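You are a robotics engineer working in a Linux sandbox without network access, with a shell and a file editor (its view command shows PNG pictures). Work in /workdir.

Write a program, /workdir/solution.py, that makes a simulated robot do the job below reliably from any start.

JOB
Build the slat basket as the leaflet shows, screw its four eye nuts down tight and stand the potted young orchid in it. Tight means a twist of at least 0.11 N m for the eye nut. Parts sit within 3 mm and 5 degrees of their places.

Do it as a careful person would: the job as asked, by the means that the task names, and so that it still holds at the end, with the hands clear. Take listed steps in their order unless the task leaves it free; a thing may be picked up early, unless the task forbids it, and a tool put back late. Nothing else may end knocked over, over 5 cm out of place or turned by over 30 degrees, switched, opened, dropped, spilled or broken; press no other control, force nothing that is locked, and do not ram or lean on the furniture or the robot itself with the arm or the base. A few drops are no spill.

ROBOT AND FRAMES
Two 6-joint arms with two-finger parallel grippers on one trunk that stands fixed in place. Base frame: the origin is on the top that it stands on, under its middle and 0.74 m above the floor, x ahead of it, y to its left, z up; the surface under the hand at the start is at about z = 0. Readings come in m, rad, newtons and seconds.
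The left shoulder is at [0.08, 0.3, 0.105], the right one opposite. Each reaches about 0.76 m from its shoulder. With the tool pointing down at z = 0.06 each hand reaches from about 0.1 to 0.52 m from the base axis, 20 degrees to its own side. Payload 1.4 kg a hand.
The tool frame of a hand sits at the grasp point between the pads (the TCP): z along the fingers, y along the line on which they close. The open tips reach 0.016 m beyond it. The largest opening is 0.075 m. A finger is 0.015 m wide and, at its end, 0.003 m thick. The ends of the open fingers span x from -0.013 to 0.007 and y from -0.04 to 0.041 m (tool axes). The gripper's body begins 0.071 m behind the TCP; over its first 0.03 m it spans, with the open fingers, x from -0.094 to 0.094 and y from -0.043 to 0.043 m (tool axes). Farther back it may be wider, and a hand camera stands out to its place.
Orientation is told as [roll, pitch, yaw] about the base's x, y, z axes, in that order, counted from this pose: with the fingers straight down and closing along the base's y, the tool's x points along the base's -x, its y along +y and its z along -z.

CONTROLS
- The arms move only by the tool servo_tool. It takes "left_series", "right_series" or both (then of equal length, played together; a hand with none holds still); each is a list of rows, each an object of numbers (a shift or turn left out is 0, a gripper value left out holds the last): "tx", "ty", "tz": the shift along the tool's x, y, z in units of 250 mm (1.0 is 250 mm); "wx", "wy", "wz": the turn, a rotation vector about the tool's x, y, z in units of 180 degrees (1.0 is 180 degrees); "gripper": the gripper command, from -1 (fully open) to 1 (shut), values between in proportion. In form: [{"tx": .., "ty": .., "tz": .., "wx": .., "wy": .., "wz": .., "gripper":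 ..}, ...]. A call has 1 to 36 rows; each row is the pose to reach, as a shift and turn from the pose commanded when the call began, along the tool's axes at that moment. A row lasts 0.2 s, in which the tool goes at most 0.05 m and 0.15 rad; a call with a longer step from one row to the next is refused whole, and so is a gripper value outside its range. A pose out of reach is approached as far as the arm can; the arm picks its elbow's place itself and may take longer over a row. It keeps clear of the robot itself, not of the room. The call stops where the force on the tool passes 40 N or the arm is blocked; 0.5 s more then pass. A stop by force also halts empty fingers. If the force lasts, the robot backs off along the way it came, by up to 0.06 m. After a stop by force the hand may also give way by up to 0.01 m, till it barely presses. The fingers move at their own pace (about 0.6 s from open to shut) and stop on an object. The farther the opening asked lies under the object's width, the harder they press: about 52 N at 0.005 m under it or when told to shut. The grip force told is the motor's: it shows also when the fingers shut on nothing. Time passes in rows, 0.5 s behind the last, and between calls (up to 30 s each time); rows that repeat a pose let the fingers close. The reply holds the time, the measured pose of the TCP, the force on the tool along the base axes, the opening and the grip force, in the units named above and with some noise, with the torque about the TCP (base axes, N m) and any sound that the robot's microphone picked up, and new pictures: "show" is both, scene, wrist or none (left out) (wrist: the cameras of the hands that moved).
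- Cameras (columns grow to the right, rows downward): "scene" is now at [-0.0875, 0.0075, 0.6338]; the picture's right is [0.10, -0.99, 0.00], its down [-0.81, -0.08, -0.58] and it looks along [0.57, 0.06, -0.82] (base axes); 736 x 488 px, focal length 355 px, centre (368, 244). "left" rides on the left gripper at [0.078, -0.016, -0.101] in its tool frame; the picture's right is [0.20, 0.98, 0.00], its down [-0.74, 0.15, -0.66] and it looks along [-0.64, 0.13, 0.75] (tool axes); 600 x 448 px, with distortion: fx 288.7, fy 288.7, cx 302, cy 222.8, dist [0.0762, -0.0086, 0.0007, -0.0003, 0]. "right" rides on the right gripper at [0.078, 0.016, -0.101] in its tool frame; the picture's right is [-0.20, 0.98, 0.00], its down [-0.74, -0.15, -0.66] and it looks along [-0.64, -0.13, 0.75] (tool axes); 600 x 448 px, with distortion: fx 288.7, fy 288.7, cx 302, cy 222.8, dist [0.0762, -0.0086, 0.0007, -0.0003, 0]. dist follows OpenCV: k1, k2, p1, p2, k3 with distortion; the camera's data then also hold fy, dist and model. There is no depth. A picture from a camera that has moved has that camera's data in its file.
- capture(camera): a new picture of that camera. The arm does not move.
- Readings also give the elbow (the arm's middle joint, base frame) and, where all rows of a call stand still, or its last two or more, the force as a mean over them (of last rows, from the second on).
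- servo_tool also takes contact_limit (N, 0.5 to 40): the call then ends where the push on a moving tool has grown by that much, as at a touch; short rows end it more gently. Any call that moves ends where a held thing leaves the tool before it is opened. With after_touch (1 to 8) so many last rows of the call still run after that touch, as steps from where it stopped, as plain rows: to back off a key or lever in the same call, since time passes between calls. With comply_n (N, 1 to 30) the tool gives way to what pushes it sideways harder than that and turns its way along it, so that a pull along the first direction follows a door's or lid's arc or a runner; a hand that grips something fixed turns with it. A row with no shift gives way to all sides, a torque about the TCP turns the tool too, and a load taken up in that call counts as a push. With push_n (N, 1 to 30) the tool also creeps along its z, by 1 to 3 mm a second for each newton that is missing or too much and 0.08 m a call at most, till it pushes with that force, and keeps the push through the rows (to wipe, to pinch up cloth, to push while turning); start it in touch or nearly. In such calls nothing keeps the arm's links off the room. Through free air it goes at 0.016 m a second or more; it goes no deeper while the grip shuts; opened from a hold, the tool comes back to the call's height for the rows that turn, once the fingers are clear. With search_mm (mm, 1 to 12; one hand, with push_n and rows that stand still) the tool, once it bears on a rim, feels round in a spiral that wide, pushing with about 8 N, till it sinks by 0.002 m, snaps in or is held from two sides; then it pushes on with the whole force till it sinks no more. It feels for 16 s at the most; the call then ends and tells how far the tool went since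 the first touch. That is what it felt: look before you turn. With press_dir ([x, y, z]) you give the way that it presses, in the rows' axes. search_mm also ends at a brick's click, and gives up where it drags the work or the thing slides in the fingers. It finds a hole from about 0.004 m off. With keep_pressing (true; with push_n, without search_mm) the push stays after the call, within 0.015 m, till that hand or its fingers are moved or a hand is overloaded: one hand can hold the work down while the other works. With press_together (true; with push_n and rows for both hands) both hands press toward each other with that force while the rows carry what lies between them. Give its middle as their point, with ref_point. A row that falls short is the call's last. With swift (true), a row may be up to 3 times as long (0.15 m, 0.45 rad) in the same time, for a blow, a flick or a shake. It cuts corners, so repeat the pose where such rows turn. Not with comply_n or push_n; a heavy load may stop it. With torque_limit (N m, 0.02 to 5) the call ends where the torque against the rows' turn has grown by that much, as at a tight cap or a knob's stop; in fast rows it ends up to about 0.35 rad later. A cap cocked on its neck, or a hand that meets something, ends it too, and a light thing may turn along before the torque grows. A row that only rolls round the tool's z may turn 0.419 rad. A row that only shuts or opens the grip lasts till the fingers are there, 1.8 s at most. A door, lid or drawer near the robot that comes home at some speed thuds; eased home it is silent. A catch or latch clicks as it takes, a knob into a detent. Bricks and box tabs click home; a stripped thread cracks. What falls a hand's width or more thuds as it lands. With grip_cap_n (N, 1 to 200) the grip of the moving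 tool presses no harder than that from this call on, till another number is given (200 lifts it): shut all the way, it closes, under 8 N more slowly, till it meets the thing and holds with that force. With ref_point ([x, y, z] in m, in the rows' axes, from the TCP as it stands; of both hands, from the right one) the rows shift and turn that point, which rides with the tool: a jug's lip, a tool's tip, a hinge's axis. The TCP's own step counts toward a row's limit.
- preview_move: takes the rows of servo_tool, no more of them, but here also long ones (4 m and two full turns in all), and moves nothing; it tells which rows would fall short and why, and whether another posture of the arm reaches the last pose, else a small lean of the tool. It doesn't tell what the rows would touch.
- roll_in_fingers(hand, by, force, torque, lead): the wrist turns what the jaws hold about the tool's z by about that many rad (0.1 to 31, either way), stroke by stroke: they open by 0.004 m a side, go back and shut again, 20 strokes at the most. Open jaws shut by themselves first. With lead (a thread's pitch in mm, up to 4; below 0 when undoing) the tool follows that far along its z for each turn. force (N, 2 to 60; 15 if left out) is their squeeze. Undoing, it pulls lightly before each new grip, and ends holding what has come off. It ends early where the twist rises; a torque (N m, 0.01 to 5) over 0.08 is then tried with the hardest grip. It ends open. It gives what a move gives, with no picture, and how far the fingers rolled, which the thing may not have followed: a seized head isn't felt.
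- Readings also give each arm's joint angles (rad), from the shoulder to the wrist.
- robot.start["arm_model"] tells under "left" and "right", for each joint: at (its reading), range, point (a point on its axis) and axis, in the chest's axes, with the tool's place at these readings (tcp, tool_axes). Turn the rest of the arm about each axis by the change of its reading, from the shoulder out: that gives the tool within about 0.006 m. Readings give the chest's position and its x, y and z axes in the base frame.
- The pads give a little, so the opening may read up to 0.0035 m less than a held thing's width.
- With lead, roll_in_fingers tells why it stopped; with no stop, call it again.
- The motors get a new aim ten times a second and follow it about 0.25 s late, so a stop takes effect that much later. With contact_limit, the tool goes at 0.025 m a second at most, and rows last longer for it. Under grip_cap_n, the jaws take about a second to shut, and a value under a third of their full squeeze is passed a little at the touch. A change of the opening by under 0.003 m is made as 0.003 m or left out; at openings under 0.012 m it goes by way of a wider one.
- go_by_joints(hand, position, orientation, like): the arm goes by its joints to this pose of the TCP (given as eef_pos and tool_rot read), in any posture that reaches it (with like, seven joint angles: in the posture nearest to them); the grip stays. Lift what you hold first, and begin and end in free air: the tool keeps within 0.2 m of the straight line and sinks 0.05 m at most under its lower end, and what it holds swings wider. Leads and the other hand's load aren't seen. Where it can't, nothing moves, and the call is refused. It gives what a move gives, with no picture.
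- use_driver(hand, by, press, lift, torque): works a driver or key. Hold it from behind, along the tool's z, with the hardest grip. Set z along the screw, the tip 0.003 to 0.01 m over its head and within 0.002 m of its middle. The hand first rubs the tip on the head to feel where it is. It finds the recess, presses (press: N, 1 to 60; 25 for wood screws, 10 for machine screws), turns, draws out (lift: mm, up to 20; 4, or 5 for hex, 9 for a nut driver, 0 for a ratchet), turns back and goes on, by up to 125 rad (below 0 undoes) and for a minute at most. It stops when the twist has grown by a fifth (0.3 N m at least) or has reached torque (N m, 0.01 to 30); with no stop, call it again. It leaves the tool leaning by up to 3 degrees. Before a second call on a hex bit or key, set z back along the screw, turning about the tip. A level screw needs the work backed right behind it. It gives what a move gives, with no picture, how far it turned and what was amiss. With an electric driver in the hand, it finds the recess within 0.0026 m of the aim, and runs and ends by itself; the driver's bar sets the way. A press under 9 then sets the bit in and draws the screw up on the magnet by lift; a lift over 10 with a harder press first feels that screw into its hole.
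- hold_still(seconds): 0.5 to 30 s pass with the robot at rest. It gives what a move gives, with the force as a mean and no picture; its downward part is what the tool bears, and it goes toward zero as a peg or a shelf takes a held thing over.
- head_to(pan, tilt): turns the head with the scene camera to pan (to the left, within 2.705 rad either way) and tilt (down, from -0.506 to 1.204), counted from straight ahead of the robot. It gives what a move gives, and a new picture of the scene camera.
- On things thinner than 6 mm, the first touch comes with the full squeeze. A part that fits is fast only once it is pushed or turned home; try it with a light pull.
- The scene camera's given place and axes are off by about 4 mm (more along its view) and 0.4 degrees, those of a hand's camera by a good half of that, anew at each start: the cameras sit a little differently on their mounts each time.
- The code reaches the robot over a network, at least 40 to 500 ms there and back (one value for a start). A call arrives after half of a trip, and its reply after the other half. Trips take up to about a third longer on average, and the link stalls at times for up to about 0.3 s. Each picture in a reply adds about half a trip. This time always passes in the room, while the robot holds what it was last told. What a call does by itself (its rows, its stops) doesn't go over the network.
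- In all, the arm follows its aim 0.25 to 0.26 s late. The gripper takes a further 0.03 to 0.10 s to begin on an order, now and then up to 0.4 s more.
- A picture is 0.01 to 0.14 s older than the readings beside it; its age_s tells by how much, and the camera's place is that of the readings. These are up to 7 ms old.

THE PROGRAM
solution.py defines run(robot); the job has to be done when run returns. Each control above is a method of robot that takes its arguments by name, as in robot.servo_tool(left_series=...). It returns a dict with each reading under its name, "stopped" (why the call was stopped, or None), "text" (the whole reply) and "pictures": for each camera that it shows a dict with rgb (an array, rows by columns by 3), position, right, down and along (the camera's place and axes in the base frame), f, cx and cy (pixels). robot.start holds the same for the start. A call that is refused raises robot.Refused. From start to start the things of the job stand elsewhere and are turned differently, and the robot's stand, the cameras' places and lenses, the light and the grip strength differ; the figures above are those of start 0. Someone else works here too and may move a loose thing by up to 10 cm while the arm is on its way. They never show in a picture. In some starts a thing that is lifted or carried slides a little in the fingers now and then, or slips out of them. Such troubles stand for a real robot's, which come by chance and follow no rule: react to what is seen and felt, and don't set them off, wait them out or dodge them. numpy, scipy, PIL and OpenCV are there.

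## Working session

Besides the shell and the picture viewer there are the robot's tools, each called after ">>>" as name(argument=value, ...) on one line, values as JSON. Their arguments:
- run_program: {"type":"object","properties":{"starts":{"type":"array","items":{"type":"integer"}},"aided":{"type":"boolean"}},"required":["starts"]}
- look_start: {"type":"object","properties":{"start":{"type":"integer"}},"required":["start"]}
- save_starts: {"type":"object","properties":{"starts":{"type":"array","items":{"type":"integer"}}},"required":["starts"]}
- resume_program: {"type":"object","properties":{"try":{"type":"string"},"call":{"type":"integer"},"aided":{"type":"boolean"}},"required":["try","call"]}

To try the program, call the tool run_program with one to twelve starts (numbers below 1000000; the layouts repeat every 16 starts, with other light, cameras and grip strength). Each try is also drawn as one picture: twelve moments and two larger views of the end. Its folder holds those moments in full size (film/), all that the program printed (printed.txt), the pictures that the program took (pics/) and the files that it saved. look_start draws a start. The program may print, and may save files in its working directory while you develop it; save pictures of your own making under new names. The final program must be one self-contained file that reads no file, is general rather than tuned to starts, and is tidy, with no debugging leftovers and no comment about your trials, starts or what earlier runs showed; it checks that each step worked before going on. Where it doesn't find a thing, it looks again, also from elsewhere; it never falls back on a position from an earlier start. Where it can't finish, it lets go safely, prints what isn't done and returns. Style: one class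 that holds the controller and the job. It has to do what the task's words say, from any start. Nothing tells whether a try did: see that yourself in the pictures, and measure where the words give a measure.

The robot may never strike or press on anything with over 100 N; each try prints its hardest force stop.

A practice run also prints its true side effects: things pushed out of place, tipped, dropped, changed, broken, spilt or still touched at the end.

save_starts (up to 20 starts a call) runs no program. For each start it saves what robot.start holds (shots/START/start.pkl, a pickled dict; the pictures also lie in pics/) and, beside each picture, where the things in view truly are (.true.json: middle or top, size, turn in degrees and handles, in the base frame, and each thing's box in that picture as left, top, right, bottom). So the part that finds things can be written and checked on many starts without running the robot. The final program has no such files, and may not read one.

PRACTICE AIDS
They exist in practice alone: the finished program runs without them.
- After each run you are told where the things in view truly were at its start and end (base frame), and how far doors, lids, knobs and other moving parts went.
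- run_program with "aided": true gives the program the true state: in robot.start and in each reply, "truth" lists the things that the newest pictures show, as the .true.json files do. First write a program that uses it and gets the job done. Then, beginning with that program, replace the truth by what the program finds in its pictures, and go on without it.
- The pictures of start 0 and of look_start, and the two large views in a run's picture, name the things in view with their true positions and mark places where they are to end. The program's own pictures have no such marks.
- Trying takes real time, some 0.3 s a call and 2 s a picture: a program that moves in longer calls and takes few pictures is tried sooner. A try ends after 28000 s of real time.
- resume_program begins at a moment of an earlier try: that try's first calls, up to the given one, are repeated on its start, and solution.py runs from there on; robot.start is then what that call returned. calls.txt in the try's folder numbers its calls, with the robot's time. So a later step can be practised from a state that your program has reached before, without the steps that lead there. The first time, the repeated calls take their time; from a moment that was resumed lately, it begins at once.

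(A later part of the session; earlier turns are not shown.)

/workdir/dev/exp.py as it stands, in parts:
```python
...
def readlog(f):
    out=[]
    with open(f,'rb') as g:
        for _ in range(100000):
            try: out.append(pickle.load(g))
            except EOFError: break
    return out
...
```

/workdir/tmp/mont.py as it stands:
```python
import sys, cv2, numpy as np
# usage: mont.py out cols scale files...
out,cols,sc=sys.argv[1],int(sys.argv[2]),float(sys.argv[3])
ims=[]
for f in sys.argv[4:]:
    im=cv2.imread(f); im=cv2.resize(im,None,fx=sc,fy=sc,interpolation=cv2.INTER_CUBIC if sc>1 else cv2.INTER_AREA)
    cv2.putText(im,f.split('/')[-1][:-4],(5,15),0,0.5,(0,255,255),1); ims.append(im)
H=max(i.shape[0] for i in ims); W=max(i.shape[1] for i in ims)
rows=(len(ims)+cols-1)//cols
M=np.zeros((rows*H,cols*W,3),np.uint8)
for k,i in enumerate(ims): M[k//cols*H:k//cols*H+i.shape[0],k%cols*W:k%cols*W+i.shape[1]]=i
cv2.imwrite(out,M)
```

>>> run_program(starts=[48,49,50,51,52,53,54,55,59,56,57,58], aided=true)

```text
start 48: the program ran to its end; ended at 1264 s after 528 calls; force stops 1, the hardest at 43 N; side effects: none; picture: runs/041_start48/film.png
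truly, at the start (base frame, m): slat basket floor middle [0.397, 0.096, 0.049], turned -84.0 degrees; dark slat middle [0.439, 0.286, 0.008], turned 101.0 degrees; dark slat middle [0.214, 0.275, 0.008], turned 33.0 degrees; pale slat middle [0.312, -0.229, 0.008], turned -72.0 degrees; pale slat middle [0.373, -0.075, 0.008], turned -89.0 degrees; dark slat middle [0.199, 0.096, 0.008], turned 154.0 degrees; pale slat middle [0.548, -0.231, 0.008], turned 99.0 degrees; pale slat middle [0.43, -0.075, 0.008], turned -101.0 degrees; potted young orchid middle [0.318, -0.052, 0.06], turned -171.0 degrees; eye nut middle [0.475, 0.428, 0.006], turned -69.0 degrees; eye nut middle [0.227, -0.006, 0.006], turned -111.0 degrees; eye nut middle [0.203, -0.136, 0.006], turned -34.0 degrees; eye nut middle [0.334, 0.26, 0.006], turned 179.0 degrees; blue mister middle [0.401, 0.512, 0.042], turned -90.0 degrees; blue mister middle [0.453, 0.512, 0.042], turned -90.0 degrees; outlet block middle [0.375, 0.54, 0.009], turned -90.0 degrees
truly, at the end (base frame, m): slat basket floor middle [0.217, 0.12, 0.049], turned 2.0 degrees; dark slat middle [0.165, 0.119, 0.037], turned -88.0 degrees; dark slat middle [0.165, 0.119, 0.067], turned -88.0 degrees; pale slat middle [0.219, 0.068, 0.052], turned -178.0 degrees; pale slat middle [0.216, 0.171, 0.082], turned 2.0 degrees; dark slat middle [0.269, 0.121, 0.067], turned -88.0 degrees; dark slat middle [0.269, 0.122, 0.037], turned 92.0 degrees; pale slat middle [0.219, 0.067, 0.082], turned 1.0 degrees; pale slat middle [0.215, 0.172, 0.052], turned 2.0 degrees; potted young orchid middle [0.218, 0.119, 0.09], turned 177.0 degrees; eye nut middle [0.167, 0.066, 0.108], turned 11.0 degrees; eye nut middle [0.164, 0.17, 0.108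], turned 8.0 degrees; eye nut middle [0.271, 0.069, 0.108], turned -153.0 degrees; eye nut middle [0.268, 0.173, 0.108], turned -146.0 degrees
calls 528 sim 1264 real 1884 left {'orchid': 0, 'dark slat': 0, 'pale slat': 0, 'nut': 0}
503 compare: the basket is not where it was seen

start 49: the program ran to its end; ended at 1264 s after 582 calls; force stops 1, the hardest at 41 N; side effects: none; picture: runs/041_start49/film.png
truly, at the start (base frame, m): slat basket floor middle [0.189, -0.007, 0.049], turned 163.0 degrees; dark slat middle [0.235, 0.338, 0.008], turned 172.0 degrees; dark slat middle [0.368, 0.209, 0.008], turned -86.0 degrees; pale slat middle [0.565, -0.272, 0.008], turned -47.0 degrees; pale slat middle [0.382, -0.149, 0.008], turned -91.0 degrees; dark slat middle [0.449, 0.225, 0.008], turned -86.0 degrees; dark slat middle [0.575, 0.324, 0.008], turned 17.0 degrees; pale slat middle [0.255, -0.198, 0.008], turned -112.0 degrees; pale slat middle [0.464, -0.088, 0.008], turned -39.0 degrees; potted young orchid middle [0.331, -0.034, 0.06], turned -89.0 degrees; eye nut middle [0.361, 0.355, 0.006], turned -105.0 degrees; eye nut middle [0.498, 0.015, 0.006], turned 96.0 degrees; eye nut middle [0.383, 0.046, 0.006], turned -148.0 degrees; eye nut middle [0.329, -0.149, 0.006], turned 66.0 degrees; blue mister middle [0.401, 0.462, 0.042], turned -90.0 degrees; blue mister middle [0.453, 0.462, 0.042], turned -90.0 degrees
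truly, at the end (base frame, m): slat basket floor middle [0.207, 0.085, 0.049], turned 94.0 degrees; dark slat middle [0.204, 0.137, 0.037], turned -176.0 degrees; dark slat middle [0.21, 0.033, 0.037], turned -176.0 degrees; pale slat middle [0.155, 0.082, 0.082], turned 94.0 degrees; pale slat middle [0.258, 0.089, 0.052], turned -86.0 degrees; dark slat middle [0.21, 0.033, 0.067], turned 4.0 degrees; dark slat middle [0.203, 0.136, 0.067], turned 4.0 degrees; pale slat middle [0.155, 0.082, 0.052], turned -87.0 degrees; pale slat middle [0.258, 0.088, 0.082], turned -86.0 degrees; potted young orchid middle [0.208, 0.084, 0.09], turned -67.0 degrees; eye nut middle [0.152, 0.133, 0.108], turned 158.0 degrees; eye nut middle [0.262, 0.036, 0.108], turned 177.0 degrees; eye nut middle [0.256, 0.14, 0.108], turned 9.0 degrees; eye nut middle [0.158, 0.03, 0.108], turned 131.0 degrees
calls 582 sim 1264 real 1992 left {'orchid': 0, 'dark slat': 0, 'pale slat': 0, 'nut': 0}
212 thread_slat: the slat does not go onto the rods

start 50: the program ran to its end; ended at 1393 s after 541 calls; force stops 0; side effects: none; picture: runs/041_start50/film.png
truly, at the start (base frame, m): slat basket floor middle [0.374, -0.171, 0.049], turned 87.0 degrees; dark slat middle [0.17, 0.088, 0.008], turned 175.0 degrees; dark slat middle [0.239, -0.022, 0.008], turned -139.0 degrees; pale slat middle [0.521, -0.565, 0.008], turned 150.0 degrees; pale slat middle [0.172, -0.21, 0.008], turned 94.0 degrees; dark slat middle [0.365, 0.136, 0.008], turned 148.0 degrees; dark slat middle [0.505, 0.045, 0.008], turned 81.0 degrees; pale slat middle [0.473, -0.46, 0.008], turned -178.0 degrees; pale slat middle [0.385, -0.38, 0.008], turned -11.0 degrees; potted young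 orchid middle [0.33, -0.56, 0.06], turned -160.0 degrees; eye nut middle [0.423, -0.009, 0.006], turned 55.0 degrees; eye nut middle [0.327, 0.041, 0.006], turned 9.0 degrees; eye nut middle [0.343, -0.305, 0.006], turned -101.0 degrees; eye nut middle [0.547, -0.405, 0.006], turned -115.0 degrees; blue mister middle [0.401, 0.262, 0.042], turned -90.0 degrees; blue mister middle [0.453, 0.318, 0.042], turned -90.0 degrees
truly, at the end (base frame, m): slat basket floor middle [0.215, -0.026, 0.049], turned 85.0 degrees; dark slat middle [0.211, -0.078, 0.067], turned 175.0 degrees; dark slat middle [0.21, -0.077, 0.037], turned 175.0 degrees; pale slat middle [0.267, -0.031, 0.082], turned -95.0 degrees; pale slat middle [0.164, -0.021, 0.082], turned 85.0 degrees; dark slat middle [0.219, 0.026, 0.037], turned 175.0 degrees; dark slat middle [0.219, 0.026, 0.067], turned 175.0 degrees; pale slat middle [0.267, -0.031, 0.052], turned -95.0 degrees; pale slat middle [0.164, -0.021, 0.052], turned 84.0 degrees; potted young orchid middle [0.215, -0.026, 0.09], turned -68.0 degrees; eye nut middle [0.272, 0.021, 0.108], turned -164.0 degrees; eye nut middle [0.159, -0.073, 0.108], turned -74.0 degrees; eye nut middle [0.168, 0.031, 0.108], turned 123.0 degrees; eye nut middle [0.262, -0.083, 0.108], turned -74.0 degrees
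calls 541 sim 1393 real 2036 left {'orchid': 0, 'dark slat': 0, 'pale slat': 0, 'nut': 0}
9 take: the dark slat is not where it was seen
144 onto_rods: the pale slat is not in the fingers
359 lay: the nut is not in the fingers

start 51: the program ran to its end; ended at 1297 s after 515 calls; force stops 0; side effects: none; picture: runs/041_start51/film.png
truly, at the start (base frame, m): slat basket floor middle [0.431, 0.081, 0.049], turned -138.0 degrees; dark slat middle [0.334, 0.272, 0.008], turned 38.0 degrees; dark slat middle [0.465, 0.303, 0.008], turned 81.0 degrees; pale slat middle [0.365, -0.315, 0.008], turned -73.0 degrees; pale slat middle [0.38, -0.14, 0.008], turned -88.0 degrees; dark slat middle [0.215, 0.034, 0.008], turned -27.0 degrees; dark slat middle [0.192, 0.228, 0.008], turned -68.0 degrees; pale slat middle [0.443, -0.178, 0.008], turned -90.0 degrees; pale slat middle [0.493, -0.147, 0.008], turned -103.0 degrees; potted young orchid middle [0.222, -0.324, 0.06], turned -70.0 degrees; eye nut middle [0.185, 0.12, 0.006], turned -133.0 degrees; eye nut middle [0.314, -0.065, 0.006], turned -114.0 degrees; eye nut middle [0.264, -0.156, 0.006], turned -93.0 degrees; eye nut middle [0.151, -0.195, 0.006], turned 165.0 degrees; blue mister middle [0.401, 0.462, 0.042], turned -90.0 degrees; blue mister middle [0.453, 0.462, 0.042], turned -90.0 degrees
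truly, at the end (base frame, m): slat basket floor middle [0.202, -0.08, 0.049], turned 74.0 degrees; dark slat middle [0.188, -0.13, 0.037], turned -16.0 degrees; dark slat middle [0.217, -0.031, 0.037], turned 164.0 degrees; pale slat middle [0.153, -0.066, 0.052], turned 74.0 degrees; pale slat middle [0.252, -0.095, 0.052], turned -106.0 degrees; dark slat middle [0.188, -0.13, 0.067], turned 164.0 degrees; dark slat middle [0.216, -0.031, 0.067], turned -16.0 degrees; pale slat middle [0.152, -0.066, 0.082], turned -106.0 degrees; pale slat middle [0.251, -0.096, 0.082], turned -106.0 degrees; potted young orchid middle [0.204, -0.08, 0.09], turned 4.0 degrees; eye nut middle [0.137, -0.116, 0.108], turned -58.0 degrees; eye nut middle [0.266, -0.045, 0.108], turned -53.0 degrees; eye nut middle [0.167, -0.016, 0.108], turned -6.0 degrees; eye nut middle [0.237, -0.145, 0.108], turned -82.0 degrees
calls 515 sim 1297 real 1930 left {'orchid': 0, 'dark slat': 0, 'pale slat': 0, 'nut': 0}
175 gauge: the nut is not in the fingers

start 52: the program ran to its end; ended at 1205 s after 513 calls; force stops 1, the hardest at 41 N; side effects: none; picture: runs/041_start52/film.png
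truly, at the start (base frame, m): slat basket floor middle [0.385, 0.14, 0.049], turned -80.0 degrees; dark slat middle [0.334, 0.369, 0.008], turned -86.0 degrees; dark slat middle [0.375, 0.247, 0.008], turned 175.0 degrees; pale slat middle [0.209, 0.03, 0.008], turned 128.0 degrees; pale slat middle [0.111, -0.115, 0.008], turned 139.0 degrees; dark slat middle [0.456, 0.383, 0.008], turned -86.0 degrees; dark slat middle [0.503, 0.334, 0.008], turned 100.0 degrees; pale slat middle [0.443, -0.227, 0.008], turned 113.0 degrees; pale slat middle [0.449, 0.006, 0.008], turned -24.0 degrees; potted young orchid middle [0.328, -0.227, 0.06], turned -163.0 degrees; eye nut middle [0.225, 0.135, 0.006], turned -138.0 degrees; eye nut middle [0.147, 0.135, 0.006], turned -66.0 degrees; eye nut middle [0.192, 0.217, 0.006], turned -152.0 degrees; blue mister middle [0.401, 0.562, 0.042], turned -90.0 degrees; slat basket leaflet middle [0.644, 0.15, 0.133], turned -90.0 degrees; blue mister middle [0.453, 0.562, 0.042], turned -90.0 degrees
truly, at the end (base frame, m): slat basket floor middle [0.219, -0.092, 0.049], turned -106.0 degrees; dark slat middle [0.204, -0.142, 0.037], turned 164.0 degrees; dark slat middle [0.232, -0.042, 0.037], turned 164.0 degrees; pale slat middle [0.169, -0.078, 0.052], turned 74.0 degrees; pale slat middle [0.269, -0.107, 0.052], turned 74.0 degrees; dark slat middle [0.233, -0.042, 0.067], turned 164.0 degrees; dark slat middle [0.204, -0.142, 0.067], turned 164.0 degrees; pale slat middle [0.169, -0.077, 0.082], turned -106.0 degrees; pale slat middle [0.268, -0.107, 0.082], turned -106.0 degrees; potted young orchid middle [0.22, -0.092, 0.09], turned -128.0 degrees; eye nut middle [0.154, -0.128, 0.108], turned 108.0 degrees; eye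 nut middle [0.183, -0.028, 0.108], turned -172.0 degrees; eye nut middle [0.283, -0.057, 0.108], turned 128.0 degrees; eye nut middle [0.254, -0.157, 0.108], turned 97.0 degrees
calls 513 sim 1206 real 1790 left {'orchid': 0, 'dark slat': 0, 'pale slat': 0, 'nut': 0}
402 lay: the nut is not in the fingers
492 take: the orchid is not in the fingers

start 53: the program ran to its end; ended at 1277 s after 567 calls; force stops 1, the hardest at 48 N; side effects: none; picture: runs/041_start53/film.png
truly, at the start (base frame, m): slat basket floor middle [0.166, 0.022, 0.049], turned -6.0 degrees; dark slat middle [0.197, 0.422, 0.008], turned 140.0 degrees; dark slat middle [0.424, 0.38, 0.008], turned -104.0 degrees; pale slat middle [0.188, -0.112, 0.008], turned -176.0 degrees; pale slat middle [0.492, 0.106, 0.008], turned 102.0 degrees; dark slat middle [0.341, 0.084, 0.008], turned 94.0 degrees; dark slat middle [0.481, 0.282, 0.008], turned -85.0 degrees; pale slat middle [0.258, 0.208, 0.008], turned 157.0 degrees; pale slat middle [0.595, -0.044, 0.008], turned -180.0 degrees; potted young orchid middle [0.551, -0.201, 0.06], turned 7.0 degrees; eye nut middle [0.283, 0.106, 0.006], turned 163.0 degrees; eye nut middle [0.318, 0.332, 0.006], turned 142.0 degrees; eye nut middle [0.267, -0.203, 0.006], turned -75.0 degrees; eye nut middle [0.43, -0.176, 0.006], turned 76.0 degrees; slat basket leaflet middle [0.641, 0.218, 0.133], turned -91.0 degrees; blue mister middle [0.401, 0.562, 0.042], turned -90.0 degrees
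truly, at the end (base frame, m): slat basket floor middle [0.221, -0.082, 0.049], turned -120.0 degrees; dark slat middle [0.247, -0.038, 0.067], turned 150.0 degrees; dark slat middle [0.194, -0.127, 0.037], turned 150.0 degrees; pale slat middle [0.176, -0.056, 0.052], turned -120.0 degrees; pale slat middle [0.265, -0.109, 0.052], turned 60.0 degrees; dark slat middle [0.194, -0.127, 0.067], turned -30.0 degrees; dark slat middle [0.247, -0.037, 0.037], turned -30.0 degrees; pale slat middle [0.176, -0.056, 0.082], turned 60.0 degrees; pale slat middle [0.265, -0.108, 0.082], turned -120.0 degrees; potted young orchid middle [0.221, -0.084, 0.09], turned 4.0 degrees; eye nut middle [0.202, -0.011, 0.108], turned 172.0 degrees; eye nut middle [0.239, -0.153, 0.108], turned 114.0 degrees; eye nut middle [0.149, -0.101, 0.108], turned 129.0 degrees; eye nut middle [0.292, -0.063, 0.108], turned -69.0 degrees
calls 567 sim 1277 real 1841 left {'orchid': 0, 'dark slat': 0, 'pale slat': 0, 'nut': 0}

start 54: the program ran to its end; ended at 1829 s after 683 calls; force stops 0; side effects: none; picture: runs/041_start54/film.png
truly, at the start (base frame, m): slat basket floor middle [0.365, -0.15, 0.049], turned -90.0 degrees; dark slat middle [0.253, -0.192, 0.008], turned -101.0 degrees; dark slat middle [0.193, -0.086, 0.008], turned 81.0 degrees; pale slat middle [0.365, -0.338, 0.008], turned -98.0 degrees; pale slat middle [0.469, -0.237, 0.008], turned -85.0 degrees; dark slat middle [0.458, 0.069, 0.008], turned -70.0 degrees; dark slat middle [0.248, 0.106, 0.008], turned -105.0 degrees; pale slat middle [0.365, -0.494, 0.008], turned -13.0 degrees; pale slat middle [0.144, -0.358, 0.008], turned -94.0 degrees; potted young orchid middle [0.288,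 -0.358, 0.06], turned -7.0 degrees; eye nut middle [0.367, 0.034, 0.006], turned -87.0 degrees; eye nut middle [0.125, 0.046, 0.006], turned 19.0 degrees; eye nut middle [0.214, -0.305, 0.006], turned -88.0 degrees; eye nut middle [0.291, -0.045, 0.006], turned 145.0 degrees; blue mister middle [0.401, 0.262, 0.042], turned -90.0 degrees; blue mister middle [0.453, 0.318, 0.042], turned -90.0 degrees
truly, at the end (base frame, m): slat basket floor middle [0.272, 0.075, 0.049], turned -79.0 degrees; dark slat middle [0.282, 0.024, 0.067], turned 12.0 degrees; dark slat middle [0.262, 0.126, 0.037], turned -169.0 degrees; pale slat middle [0.222, 0.065, 0.082], turned 102.0 degrees; pale slat middle [0.323, 0.085, 0.052], turned 101.0 degrees; dark slat middle [0.262, 0.126, 0.067], turned 12.0 degrees; dark slat middle [0.283, 0.024, 0.037], turned -168.0 degrees; pale slat middle [0.222, 0.064, 0.052], turned 101.0 degrees; pale slat middle [0.323, 0.085, 0.082], turned -79.0 degrees; potted young orchid middle [0.272, 0.075, 0.09], turned 94.0 degrees; eye nut middle [0.334, 0.034, 0.108], turned -1.0 degrees; eye nut middle [0.232, 0.014, 0.108], turned -71.0 degrees; eye nut middle [0.313, 0.136, 0.108], turned 30.0 degrees; eye nut middle [0.211, 0.116, 0.108], turned 6.0 degrees
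calls 683 sim 1829 real 2294 left {'orchid': 0, 'dark slat': 0, 'pale slat': 0, 'nut': 0}
275 grasp: the fingers met something at the nut
364 take: the nut is not where it was seen
470 add: a part is not to be found
481 take: the nut is not where it was seen
493 add: a part is not to be found
499 choose_grip: there is no way to grip the nut
512 add: a part is not to be found
523 search: there is no free way to a pose
532 take: the nut is not where it was seen
549 add: a part is not to be found

start 55: the program ran to its end; ended at 1425 s after 600 calls; force stops 0; side effects: none; picture: runs/041_start55/film.png
truly, at the start (base frame, m): slat basket floor middle [0.384, 0.014, 0.049], turned 91.0 degrees; dark slat middle [0.16, 0.147, 0.008], turned 131.0 degrees; dark slat middle [0.371, 0.22, 0.008], turned 108.0 degrees; pale slat middle [0.289, -0.379, 0.008], turned 153.0 degrees; pale slat middle [0.296, -0.264, 0.008], turned 31.0 degrees; dark slat middle [0.441, 0.182, 0.008], turned -95.0 degrees; dark slat middle [0.586, 0.301, 0.008], turned 10.0 degrees; pale slat middle [0.408, -0.174, 0.008], turned -91.0 degrees; pale slat middle [0.511, -0.256, 0.008], turned 161.0 degrees; potted young orchid middle [0.16, -0.088, 0.06], turned 144.0 degrees; eye nut middle [0.525, 0.366, 0.006], turned -167.0 degrees; eye nut middle [0.273, -0.071, 0.006], turned 52.0 degrees; eye nut middle [0.355, -0.138, 0.006], turned 133.0 degrees; eye nut middle [0.486, -0.137, 0.006], turned 71.0 degrees; blue mister middle [0.401, 0.462, 0.042], turned -90.0 degrees; blue mister middle [0.453, 0.462, 0.042], turned -90.0 degrees
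truly, at the end (base frame, m): slat basket floor middle [0.273, 0.11, 0.049], turned 118.0 degrees; dark slat middle [0.298, 0.065, 0.067], turned 28.0 degrees; dark slat middle [0.249, 0.156, 0.037], turned -152.0 degrees; pale slat middle [0.228, 0.086, 0.082], turned -62.0 degrees; pale slat middle [0.319, 0.136, 0.052], turned 118.0 degrees; dark slat middle [0.298, 0.065, 0.037], turned -152.0 degrees; dark slat middle [0.249, 0.156, 0.067], turned 28.0 degrees; pale slat middle [0.319, 0.135, 0.082], turned -62.0 degrees; pale slat middle [0.228, 0.087, 0.052], turned -62.0 degrees; potted young orchid middle [0.273, 0.112, 0.09], turned 173.0 degrees; eye nut middle [0.344, 0.089, 0.108], turned 40.0 degrees; eye nut middle [0.294, 0.181, 0.108], turned 30.0 degrees; eye nut middle [0.203, 0.131, 0.108], turned -3.0 degrees; eye nut middle [0.252, 0.04, 0.108], turned 6.0 degrees
calls 600 sim 1425 real 2119 left {'orchid': 0, 'dark slat': 0, 'pale slat': 0, 'nut': 0}

start 59: the program ran to its end; ended at 1264 s after 513 calls; force stops 0; side effects: none; picture: runs/041_start59/film.png
truly, at the start (base frame, m): slat basket floor middle [0.351, 0.044, 0.049], turned -92.0 degrees; dark slat middle [0.39, 0.325, 0.008], turned -61.0 degrees; dark slat middle [0.15, 0.296, 0.008], turned 109.0 degrees; pale slat middle [0.153, 0.038, 0.008], turned -22.0 degrees; pale slat middle [0.22, -0.208, 0.008], turned 91.0 degrees; dark slat middle [0.264, 0.32, 0.008], turned 93.0 degrees; dark slat middle [0.289, 0.212, 0.008], turned 171.0 degrees; pale slat middle [0.36, -0.155, 0.008], turned -118.0 degrees; pale slat middle [0.469, -0.269, 0.008], turned 83.0 degrees; potted young orchid middle [0.463, -0.113, 0.06], turned -154.0 degrees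; eye nut middle [0.341, 0.156, 0.006], turned 119.0 degrees; eye nut middle [0.169, 0.125, 0.006], turned -35.0 degrees; eye nut middle [0.267, -0.148, 0.006], turned -99.0 degrees; eye nut middle [0.475, 0.107, 0.006], turned -160.0 degrees; blue mister middle [0.401, 0.462, 0.042], turned -90.0 degrees; blue mister middle [0.453, 0.462, 0.042], turned -90.0 degrees
truly, at the end (base frame, m): slat basket floor middle [0.223, -0.036, 0.049], turned -100.0 degrees; dark slat middle [0.233, 0.015, 0.037], turned -10.0 degrees; dark slat middle [0.215, -0.087, 0.067], turned -11.0 degrees; pale slat middle [0.172, -0.026, 0.052], turned -101.0 degrees; pale slat middle [0.173, -0.026, 0.082], turned 79.0 degrees; dark slat middle [0.215, -0.087, 0.037], turned -11.0 degrees; dark slat middle [0.233, 0.016, 0.067], turned 170.0 degrees; pale slat middle [0.274, -0.045, 0.082], turned -101.0 degrees; pale slat middle [0.274, -0.045, 0.052], turned 79.0 degrees; potted young orchid middle [0.223, -0.035, 0.09], turned -134.0 degrees; eye nut middle [0.181, 0.025, 0.108], turned -7.0 degrees; eye nut middle [0.163, -0.078, 0.108], turned 119.0 degrees; eye nut middle [0.265, -0.096, 0.108], turned -66.0 degrees; eye nut middle [0.284, 0.006, 0.108], turned -6.0 degrees
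calls 513 sim 1264 real 1897 left {'orchid': 0, 'dark slat': 0, 'pale slat': 0, 'nut': 0}
323 grasp: the fingers met something at the nut

start 56: the program ran to its end; ended at 1188 s after 524 calls; force stops 1, the hardest at 45 N; side effects: none; picture: runs/041_start56/film.png
truly, at the start (base frame, m): slat basket floor middle [0.361, 0.132, 0.049], turned -91.0 degrees; dark slat middle [0.166, 0.069, 0.008], turned -163.0 degrees; dark slat middle [0.337, 0.383, 0.008], turned -105.0 degrees; pale slat middle [0.466, -0.025, 0.008], turned -111.0 degrees; pale slat middle [0.216, -0.309, 0.008], turned -84.0 degrees; dark slat middle [0.168, 0.301, 0.008], turned -59.0 degrees; dark slat middle [0.437, 0.4, 0.008], turned 38.0 degrees; pale slat middle [0.588, -0.246, 0.008], turned 160.0 degrees; pale slat middle [0.145, -0.203, 0.008], turned 86.0 degrees; potted young orchid middle [0.38, -0.124, 0.06], turned -48.0 degrees; eye nut middle [0.187, 0.158, 0.006], turned 153.0 degrees; eye nut middle [0.485, 0.275, 0.006], turned 96.0 degrees; eye nut middle [0.387, -0.012, 0.006], turned 128.0 degrees; eye nut middle [0.152, -0.089, 0.006], turned 27.0 degrees; blue mister middle [0.401, 0.512, 0.042], turned -90.0 degrees; blue mister middle [0.453, 0.512, 0.042], turned -90.0 degrees
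truly, at the end (base frame, m): slat basket floor middle [0.222, -0.057, 0.049], turned -123.0 degrees; dark slat middle [0.25, -0.013, 0.067], turned -33.0 degrees; dark slat middle [0.194, -0.099, 0.037], turned 147.0 degrees; pale slat middle [0.179, -0.028, 0.082], turned -123.0 degrees; pale slat middle [0.179, -0.029, 0.052], turned 57.0 degrees; dark slat middle [0.194, -0.1, 0.067], turned -33.0 degrees; dark slat middle [0.25, -0.013, 0.037], turned -33.0 degrees; pale slat middle [0.266, -0.085, 0.052], turned -123.0 degrees; pale slat middle [0.266, -0.085, 0.082], turned 57.0 degrees; potted young orchid middle [0.222, -0.057, 0.09], turned -53.0 degrees; eye nut middle [0.207, 0.015, 0.108], turned -175.0 degrees; eye nut middle [0.15, -0.072, 0.108], turned 139.0 degrees; eye nut middle [0.294, -0.041, 0.108], turned -56.0 degrees; eye nut middle [0.238, -0.128, 0.108], turned 92.0 degrees
calls 524 sim 1188 real 1790 left {'orchid': 0, 'dark slat': 0, 'pale slat': 0, 'nut': 0}

start 57: the program ran to its end; ended at 1484 s after 545 calls; force stops 0; side effects: none; picture: runs/041_start57/film.png
truly, at the start (base frame, m): slat basket floor middle [0.318, 0.162, 0.049], turned -86.0 degrees; dark slat middle [0.222, 0.396, 0.008], turned -9.0 degrees; dark slat middle [0.222, 0.302, 0.008], turned 159.0 degrees; pale slat middle [0.315, -0.005, 0.008], turned -56.0 degrees; pale slat middle [0.163, 0.153, 0.008], turned 17.0 degrees; dark slat middle [0.463, 0.366, 0.008], turned 82.0 degrees; dark slat middle [0.236, 0.49, 0.008], turned 13.0 degrees; pale slat middle [0.372, 0.312, 0.008], turned -123.0 degrees; pale slat middle [0.14, -0.033, 0.008], turned 156.0 degrees; potted young orchid middle [0.366, -0.266, 0.06],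 turned -27.0 degrees; eye nut middle [0.455, 0.134, 0.006], turned 154.0 degrees; eye nut middle [0.177, 0.229, 0.006], turned -105.0 degrees; eye nut middle [0.431, -0.125, 0.006], turned -80.0 degrees; eye nut middle [0.172, 0.04, 0.006], turned -5.0 degrees; slat basket leaflet middle [0.597, 0.113, 0.133], turned -91.0 degrees; blue mister middle [0.403, 0.562, 0.042], turned -90.0 degrees
truly, at the end (base frame, m): slat basket floor middle [0.197, -0.09, 0.049], turned -119.0 degrees; dark slat middle [0.223, -0.044, 0.037], turned -30.0 degrees; dark slat middle [0.173, -0.135, 0.067], turned 151.0 degrees; pale slat middle [0.152, -0.064, 0.052], turned -119.0 degrees; pale slat middle [0.243, -0.115, 0.082], turned 61.0 degrees; dark slat middle [0.223, -0.044, 0.067], turned 151.0 degrees; dark slat middle [0.172, -0.135, 0.037], turned -30.0 degrees; pale slat middle [0.153, -0.065, 0.082], turned 61.0 degrees; pale slat middle [0.243, -0.115, 0.052], turned 61.0 degrees; potted young orchid middle [0.198, -0.089, 0.09], turned 33.0 degrees; eye nut middle [0.126, -0.11, 0.108], turned -55.0 degrees; eye nut middle [0.268, -0.07, 0.108], turned 115.0 degrees; eye nut middle [0.217, -0.161, 0.108], turned -81.0 degrees; eye nut middle [0.177, -0.019, 0.108], turned 155.0 degrees
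calls 545 sim 1483 real 2064 left {'orchid': 0, 'dark slat': 0, 'pale slat': 0, 'nut': 0}
28 lay: the pale slat is not in the fingers
444 take: the nut is not in the fingers

start 58: the program ran to its end; ended at 1389 s after 520 calls; force stops 2, the hardest at 44 N; side effects: none; picture: runs/041_start58/film.png
truly, at the start (base frame, m): slat basket floor middle [0.275, -0.061, 0.049], turned 8.0 degrees; dark slat middle [0.384, 0.208, 0.008], turned -98.0 degrees; dark slat middle [0.189, 0.128, 0.008], turned 92.0 degrees; pale slat middle [0.326, -0.306, 0.008], turned -176.0 degrees; pale slat middle [0.209, -0.318, 0.008], turned 94.0 degrees; dark slat middle [0.47, 0.087, 0.008], turned -103.0 degrees; dark slat middle [0.43, -0.059, 0.008], turned 145.0 degrees; pale slat middle [0.435, -0.352, 0.008], turned 87.0 degrees; pale slat middle [0.467, -0.204, 0.008], turned -120.0 degrees; potted young orchid middle [0.379, -0.505, 0.06], turned -162.0 degrees; eye nut middle [0.138, 0.03, 0.006], turned -162.0 degrees; eye nut middle [0.132, 0.177, 0.006], turned -75.0 degrees; eye nut middle [0.289, -0.198, 0.006], turned 94.0 degrees; eye nut middle [0.56, -0.298, 0.006], turned 109.0 degrees; blue mister middle [0.401, 0.362, 0.042], turned -90.0 degrees; blue mister middle [0.453, 0.362, 0.042], turned -90.0 degrees
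truly, at the end (base frame, m): slat basket floor middle [0.195, -0.092, 0.049], turned 58.0 degrees; dark slat middle [0.222, -0.048, 0.067], turned -31.0 degrees; dark slat middle [0.168, -0.136, 0.037], turned -32.0 degrees; pale slat middle [0.151, -0.065, 0.052], turned -122.0 degrees; pale slat middle [0.239, -0.12, 0.082], turned -122.0 degrees; dark slat middle [0.168, -0.136, 0.067], turned -32.0 degrees; dark slat middle [0.222, -0.048, 0.037], turned 149.0 degrees; pale slat middle [0.239, -0.119, 0.052], turned -122.0 degrees; pale slat middle [0.151, -0.065, 0.082], turned -121.0 degrees; potted young orchid middle [0.195, -0.09, 0.09], turned -74.0 degrees; eye nut middle [0.178, -0.021, 0.108], turned -40.0 degrees; eye nut middle [0.267, -0.075, 0.108], turned 109.0 degrees; eye nut middle [0.212, -0.164, 0.108], turned 83.0 degrees; eye nut middle [0.124, -0.109, 0.108], turned 138.0 degrees
calls 520 sim 1389 real 1997 left {'orchid': 0, 'dark slat': 0, 'pale slat': 0, 'nut': 0}
327 grasp: the arm was stopped on its way
```

```bash
cd /workdir; cat tmp/scr.sh; cat > tmp/fin.py <<'E'
import sys,glob,re; sys.path.insert(0,'/workdir/dev')
from exp import readlog
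import numpy as np
for d in sorted(sum((glob.glob('/workdir/runs/%s*'%a) for a in sys.argv[1:]),[])):
    L=readlog(d+'/log.pkl'); T={}
    for e in L[-12:]:
        for t in e[3].get('truth') or []:
            if 'floor' in t['name'] or 'orchid' in t['name']: T[t['name']]=t
    f=[t for k,t in T.items() if 'floor' in k][0]; p=[t for k,t in T.items() if 'orchid' in k][0]
    dd=(np.array(p['centre'])-f['centre'])*1000
    print(d[-11:],dd.round(1),'%.1f'%np.hypot(*dd[:2]),p['tilt'],f['tilt'])
E
python3 tmp/fin.py 041 038
```

```text
#!/bin/bash
# lines of screw steps
f=$(ls -d /workdir/runs/$1*)/out.txt
awk '/> screw/{on=1} on&&/> (add|survey|put_down|inspect)/{on=0} on' $f | sed -e "s/'push_n'/P/; s/'torque_limit'/TL/; s/{'swift': True}/SW/; s/stopped in row/st/" | cut -c1-${W:-150}
038_start40 [ 1.  0. 41.] 1.0 0 0
038_start41 [ 1.  1. 41.] 1.4 0 0
038_start42 [ 1.  1. 41.] 1.4 0 0
038_start43 [ 233. -149.   11.] 276.6 0 0
038_start44 [ 1.  0. 41.] 1.0 0 0
038_start45 [ 1. -1. 41.] 1.4 0 0
038_start46 [ 1.  1. 41.] 1.4 0 0
038_start47 [ 0.  0. 41.] 0.0 0 0
041_start48 [ 1. -1. 41.] 1.4 0 0
041_start49 [ 1. -1. 41.] 1.4 0 0
041_start50 [ 0.  0. 41.] 0.0 0 0
041_start51 [ 2.  0. 41.] 2.0 0 0
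041_start52 [ 1.  0. 41.] 1.0 0 0
041_start53 [ 0. -2. 41.] 2.0 0 0
041_start54 [ 0.  0. 41.] 0.0 0 0
041_start55 [ 0.  2. 41.] 2.0 0 0
041_start56 [ 0.  0. 41.] 0.0 0 0
041_start57 [ 1.  1. 41.] 1.4 0 0
041_start58 [ 0.  2. 41.] 2.0 0 0
041_start59 [ 0.  1. 41.] 1.0 0 0
```

```bash
cd /workdir; W=200 tmp/lg 041_start54 265 280; echo ...;  W=200 tmp/lg 041_start54 345 375
```

```text
 269  608.6 > add nut
 269  608.6  > choose_grip [nut~(224.4,-302.9,10.1 y-90 t77) nut~(378.1,33.4,10.1 y-90 t77) nut~(273.3,-59.0,10.1 y140 t77)]
 269  608.6  < choose_grip [right nut~(273.3,-59.0,10.1 y140 t77) 10] cpu 0.1
 269  608.6  > take right nut~(273.3,-59.0,10.1 y140 t77) 10
 270  612.5   sight nut n125 e0.75 c0.99 s1.4(267.1,-55.7,10.1 y145 t77) moved [-6.2  3.3  0. ] TRUE d(-13.8,4.0) z6.0 yaw145 tilt103
 270  612.5   > grasp right nut~(267.1,-55.7,10.1 y145 t77) 10
 273  617.0    > lower right (278.8,-38.7,18.6 y-125 t15) 0.0030 0.0500 3
 275  619.5    < lower 0.0134 cpu 0.0
 275  619.5    !! Setback the fingers met something at the nut
 275  619.5 > survey
 277  624.2  > find_basket view
 277  624.2  < find_basket True cpu 0.4
 277  624.2  parts ['orchid(280.6,-356.3,0.0 y0 t0)1.83', 'nut~(224.4,-302.9,10.1 y-90 t77)1.93', 'nut~(378.1,33.4,10.1 y-90 t77)1.91', 'nut~(267.1,-55.7,10.1 y145 t77)1.89'] missing [0, 0, 0, 0]
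 277  624.2 > add nut
 277  624.2  > choose_grip [nut~(224.4,-302.9,10.1 y-90 t77) nut~(378.1,33.4,10.1 y-90 t77) nut~(267.1,-55.7,10.1 y145 t77)]
 277  624.2  < choose_grip [right nut~(267.1,-55.7,10.1 y145 t77) 29] cpu 0.0
 277  624.2  > take right nut~(267.1,-55.7,10.1 y145 t77) 29
 278  629.6   sight nut n91 e0.78 c0.99 s1.4(265.9,-54.2,11.2 y145 t77) moved [-1.2  1.5  1. ] TRUE d(-15.0,5.5) z6.0 yaw145 tilt103
 278  629.6   > grasp right nut~(265.9,-54.2,11.2 y145 t77) 29
 279  632.4    > lower right (277.9,-42.1,19.2 y-95 t45) 0.0030 0.0500 3
 280  635.0    < lower -0.0006 cpu 0.0
...
 363  840.2 > add nut
 363  840.2  > choose_grip [nut~(224.4,-302.9,10.1 y-90 t77) nut~(378.1,33.4,10.1 y-90 t77)]
 363  840.2  < choose_grip [left nut~(378.1,33.4,10.1 y-90 t77) 4] cpu 0.0
 363  840.2  > take left nut~(378.1,33.4,10.1 y-90 t77) 4
 364  843.4   sight nut None moved [0. 0. 0.] TRUE d(-12.7,3.4) z6.0 yaw-74 tilt103
 364  843.4   parts ['orchid(280.6,-356.3,0.0 y0 t0)1.83', 'nut~(224.4,-302.9,10.1 y-90 t77)1.93'] missing [0, 0, 0, 1]
 364  843.4   !! Setback the nut is not where it was seen
 364  843.4 > survey
 366  848.8  > find_basket view
 366  848.8  < find_basket True cpu 0.3
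 366  848.8  parts ['orchid(280.6,-356.3,0.0 y0 t0)1.83', 'nut~(224.4,-302.9,10.1 y-90 t77)1.93'] missing [0, 0, 0, 1]
 366  848.8  > search view
 366  848.8   > calibrate left
 367  855.5   parts ['orchid(280.6,-356.3,0.0 y0 t0)1.83', 'nut~(224.4,-302.9,10.1 y-90 t77)1.93'] missing [0, 0, 0, 1]
 367  855.5   > calibrate left
 368  863.7   parts ['orchid(280.6,-356.3,0.0 y0 t0)1.83', 'nut~(224.4,-302.9,10.1 y-90 t77)1.93'] missing [0, 0, 0, 1]
 368  863.7   > calibrate right
 370  872.9   parts ['orchid(280.6,-356.3,0.0 y0 t0)1.83', 'nut~(224.4,-302.9,10.1 y-90 t77)1.93'] missing [0, 0, 0, 1]
 370  872.9   > calibrate right
 372  882.6   parts ['orchid(280.6,-356.3,0.0 y0 t0)1.83', 'nut~(224.4,-302.9,10.1 y-90 t77)1.93'] missing [0, 0, 0, 1]
 372  882.6   > calibrate right
 374  894.0   parts ['orchid(280.6,-356.3,0.0 y0 t0)1.83', 'nut~(224.4,-302.9,10.1 y-90 t77)1.93'] missing [0, 0, 0, 1]
 374  894.0   > calibrate right
 375  898.1   parts ['orchid(280.6,-356.3,0.0 y0 t0)1.83', 'nut~(224.4,-302.9,10.1 y-90 t77)1.93'] missing [0, 0, 0, 1]
 375  898.1   > calibrate left
```

```bash
cd /workdir; W=200 tmp/lg 041_start54 376 600 | grep -v -e calibrate -e find_basket | sed -E "s/'orchid\([^)]*\)[0-9.]*',? ?//" | awk '{ if ($3=="parts" && $0~/missing \[0, 0, 0, 1\]/) {c++; next}; print }' | grep -v -e sight_load -e '> compare' -e '< compare' -e 'sight floor' -e lower | cut -c1-170 | head -90; ls runs/041_start54/v036[4-8]* runs/041_start54/v0481*
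```

```text
 377  905.6 > add nut
 377  905.6  > choose_grip [nut~(224.4,-302.9,10.1 y-90 t77)]
 377  905.6  < choose_grip [right nut~(224.4,-302.9,10.1 y-90 t77) 19] cpu 0.0
 377  905.6  > take right nut~(224.4,-302.9,10.1 y-90 t77) 19
 379  915.9   sight nut n114 e0.87 c0.97 s0.7(217.6,-302.5,10.1 y-88 t77) moved [-6.8  0.4  0. ] TRUE d(-14.2,2.0) z6.0 yaw-88 tilt103
 379  915.9   > grasp right nut~(217.6,-302.5,10.1 y-88 t77) 19
 384  924.6  < take True cpu 1.9
 384  924.6  > choose_way right nut
 384  924.6  > put_down right
 384  924.6   > choose_spot right
 384  924.6   < choose_spot [nut (337.1,-135.5,0.0 y14 t0) (332.7,-118.2,10.1 y14 t77)] cpu 0.2
 384  924.6   > lay right (332.7,-118.2,10.1 y14 t77)
 388  936.1 > add nut
 388  936.1  > choose_grip [nut~(332.7,-118.2,10.1 y14 t77)]
 388  936.1  < choose_grip [right nut~(332.7,-118.2,10.1 y14 t77) 1] cpu 0.0
 388  936.1  > take right nut~(332.7,-118.2,10.1 y14 t77) 1
 389  943.5   sight nut n114 e0.93 c0.97 s13.9(326.5,-122.5,9.4 y35 t77) moved [-6.2 -4.3 -0.7] TRUE d(-15.3,2.9) z6.0 yaw35 tilt103
 390  947.4   sight nut n113 e0.89 c0.97 s0.2(325.2,-121.6,9.6 y35 t77) moved [-1.3  0.9  0.2] TRUE d(-16.6,3.8) z6.0 yaw35 tilt103
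 390  947.4   > grasp right nut~(325.2,-121.6,9.6 y35 t77) 1
 395  955.6  < take True cpu 3.0
 395  955.6  > choose_way right nut
 395  955.6  > put_down right
 395  955.6   > choose_spot right
 395  955.6   < choose_spot [nut (207.3,-56.3,0.0 y-154 t0) (207.3,-56.3,2.5 y-154 t17)] cpu 0.2
 395  955.6   > lay right (207.3,-56.3,2.5 y-154 t17)
 400  969.0 > add nut
 400  969.0  > choose_grip [nut(207.3,-56.3,0.0 y-154 t0)]
 400  969.0  < choose_grip [left nut(207.3,-56.3,0.0 y-154 t0) 0] cpu 0.0
 400  969.0  > take left nut(207.3,-56.3,0.0 y-154 t0) 0
 402  979.4   sight nut n97 e0.80 c0.95 s0.7(208.8,-58.8,0.7 y-154 t0) moved [ 1.5 -2.5  0.7] TRUE d(-14.2,3.3) z18.0 yaw-154 tilt0
 402  979.4   > grasp left nut(208.8,-58.8,0.7 y-154 t0) 0
 407  987.5  < take True cpu 2.4
 407  987.5  > choose_way left nut
 407  987.5  < choose_way [3 (52.0,-52.0,105.0 y-30 t0)] cpu 0.0
 407  987.5  > gauge left (34.0,-52.0,90.0 y-30 t0)
 414 1006.5  > onto_rods left (52.0,-52.0,0.0 y-30 t0) [0. 0. 0.] 0.0960 3
 424 1020.3  < onto_rods (261.4,78.9,-1.8 y101 t0) cpu 4.1
 424 1020.3  > screw left 0.0000
 470 1146.0 > add nut
 470 1146.0  !! Setback a part is not to be found
 470 1146.0 > survey
 472 1151.0  > search view
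 480 1196.0   parts ['nut~(378.0,41.1,10.1 y-70 t77)1.78'] missing [0, 0, 0, 0]
 480 1196.0 > add nut
 480 1196.0  > choose_grip [nut~(378.0,41.1,10.1 y-70 t77)]
 480 1196.0  < choose_grip [right nut~(378.0,41.1,10.1 y-70 t77) 14] cpu 0.0
 480 1196.0  > take right nut~(378.0,41.1,10.1 y-70 t77) 14
 481 1203.5   sight nut None moved [0. 0. 0.] TRUE d(47.2,-99.0) z108.0 yaw30 tilt0
 481 1203.5   !! Setback the nut is not where it was seen
 481 1203.5 > survey
 483 1209.0  > search view
 493 1253.9 > add nut
 493 1253.9  !! Setback a part is not to be found
 493 1253.9 > survey
 495 1259.1  > search view
 499 1280.6   parts ['nut(260.6,868.5,0.0 y160 t0)1.70'] missing [0, 0, 0, 0]
 499 1280.6 > add nut
 499 1280.6  > choose_grip [nut(260.6,868.5,0.0 y160 t0)]
 499 1280.6   !! Setback there is no way to grip the nut
 499 1280.6 > survey
 501 1290.2  > search view
 512 1339.4 > add nut
 512 1339.4  !! Setback a part is not to be found
 512 1339.4 > survey
 514 1345.8  > search view
 523 1389.3   !! Setback there is no free way to a pose
 523 1389.3 > survey
 525 1396.5  > search view
 531 1425.8   parts ['nut~(378.5,40.6,10.1 y-70 t77)1.77'] missing [0, 0, 0, 0]
 531 1425.8 > add nut
 531 1425.8  > choose_grip [nut~(378.5,40.6,10.1 y-70 t77)]
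 531 1425.8  < choose_grip [right nut~(378.5,40.6,10.1 y-70 t77) 14] cpu 0.0
 531 1425.8  > take right nut~(378.5,40.6,10.1 y-70 t77) 14
 532 1432.9   sight nut None moved [0. 0. 0.] TRUE d(47.8,-99.5) z108.0 yaw30 tilt0
 532 1432.9   !! Setback the nut is not where it was seen
 532 1432.9 > survey
 534 1438.7  > search view
 549 1502.3 > add nut
 549 1502.3  !! Setback a part is not to be found
 549 1502.3 > survey
 551 1507.5  > search view
 553 1517.9   parts ['nut~(378.8,38.8,10.1 y-80 t77)1.76'] missing [0, 0, 0, 0]
 553 1517.9 > add nut
 553 1517.9  > choose_grip [nut~(378.8,38.8,10.1 y-80 t77)]
 553 1517.9  < choose_grip [left nut~(378.8,38.8,10.1 y-80 t77) 3] cpu 0.0
 553 1517.9  > take left nut~(378.8,38.8,10.1 y-80 t77) 3
 554 1525.2   sight nut n16 e1.00 c1.00 s1.0(373.7,38.1,10.1 y-75 t77) moved [-5.1 -0.6  0. ] TRUE d(-16.6,3.6) z6.0 yaw-74 tilt103
 554 1525.2   > grasp left nut~(373.7,38.1,10.1 y-75 t77) 3
 558 1532.8  < take True cpu 1.6
 558 1532.8  > choose_way left nut
runs/041_start54/v0364_nut.jpg
runs/041_start54/v0364_parts.jpg
runs/041_start54/v0366_parts.jpg
runs/041_start54/v0367_parts.jpg
runs/041_start54/v0368_parts.jpg
runs/041_start54/v0481_nut.jpg
runs/041_start54/v0481_parts.jpg
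```

```bash
cd /workdir; cd runs/041_start54; python3 ../../tmp/mont.py ../../tmp/m.jpg 2 0.8 v0364_nut.jpg v0366_parts.jpg v0481_nut.jpg v0554_nut.jpg v0270_nut.jpg v0480_parts.jpg
```

```text
(no output)
```

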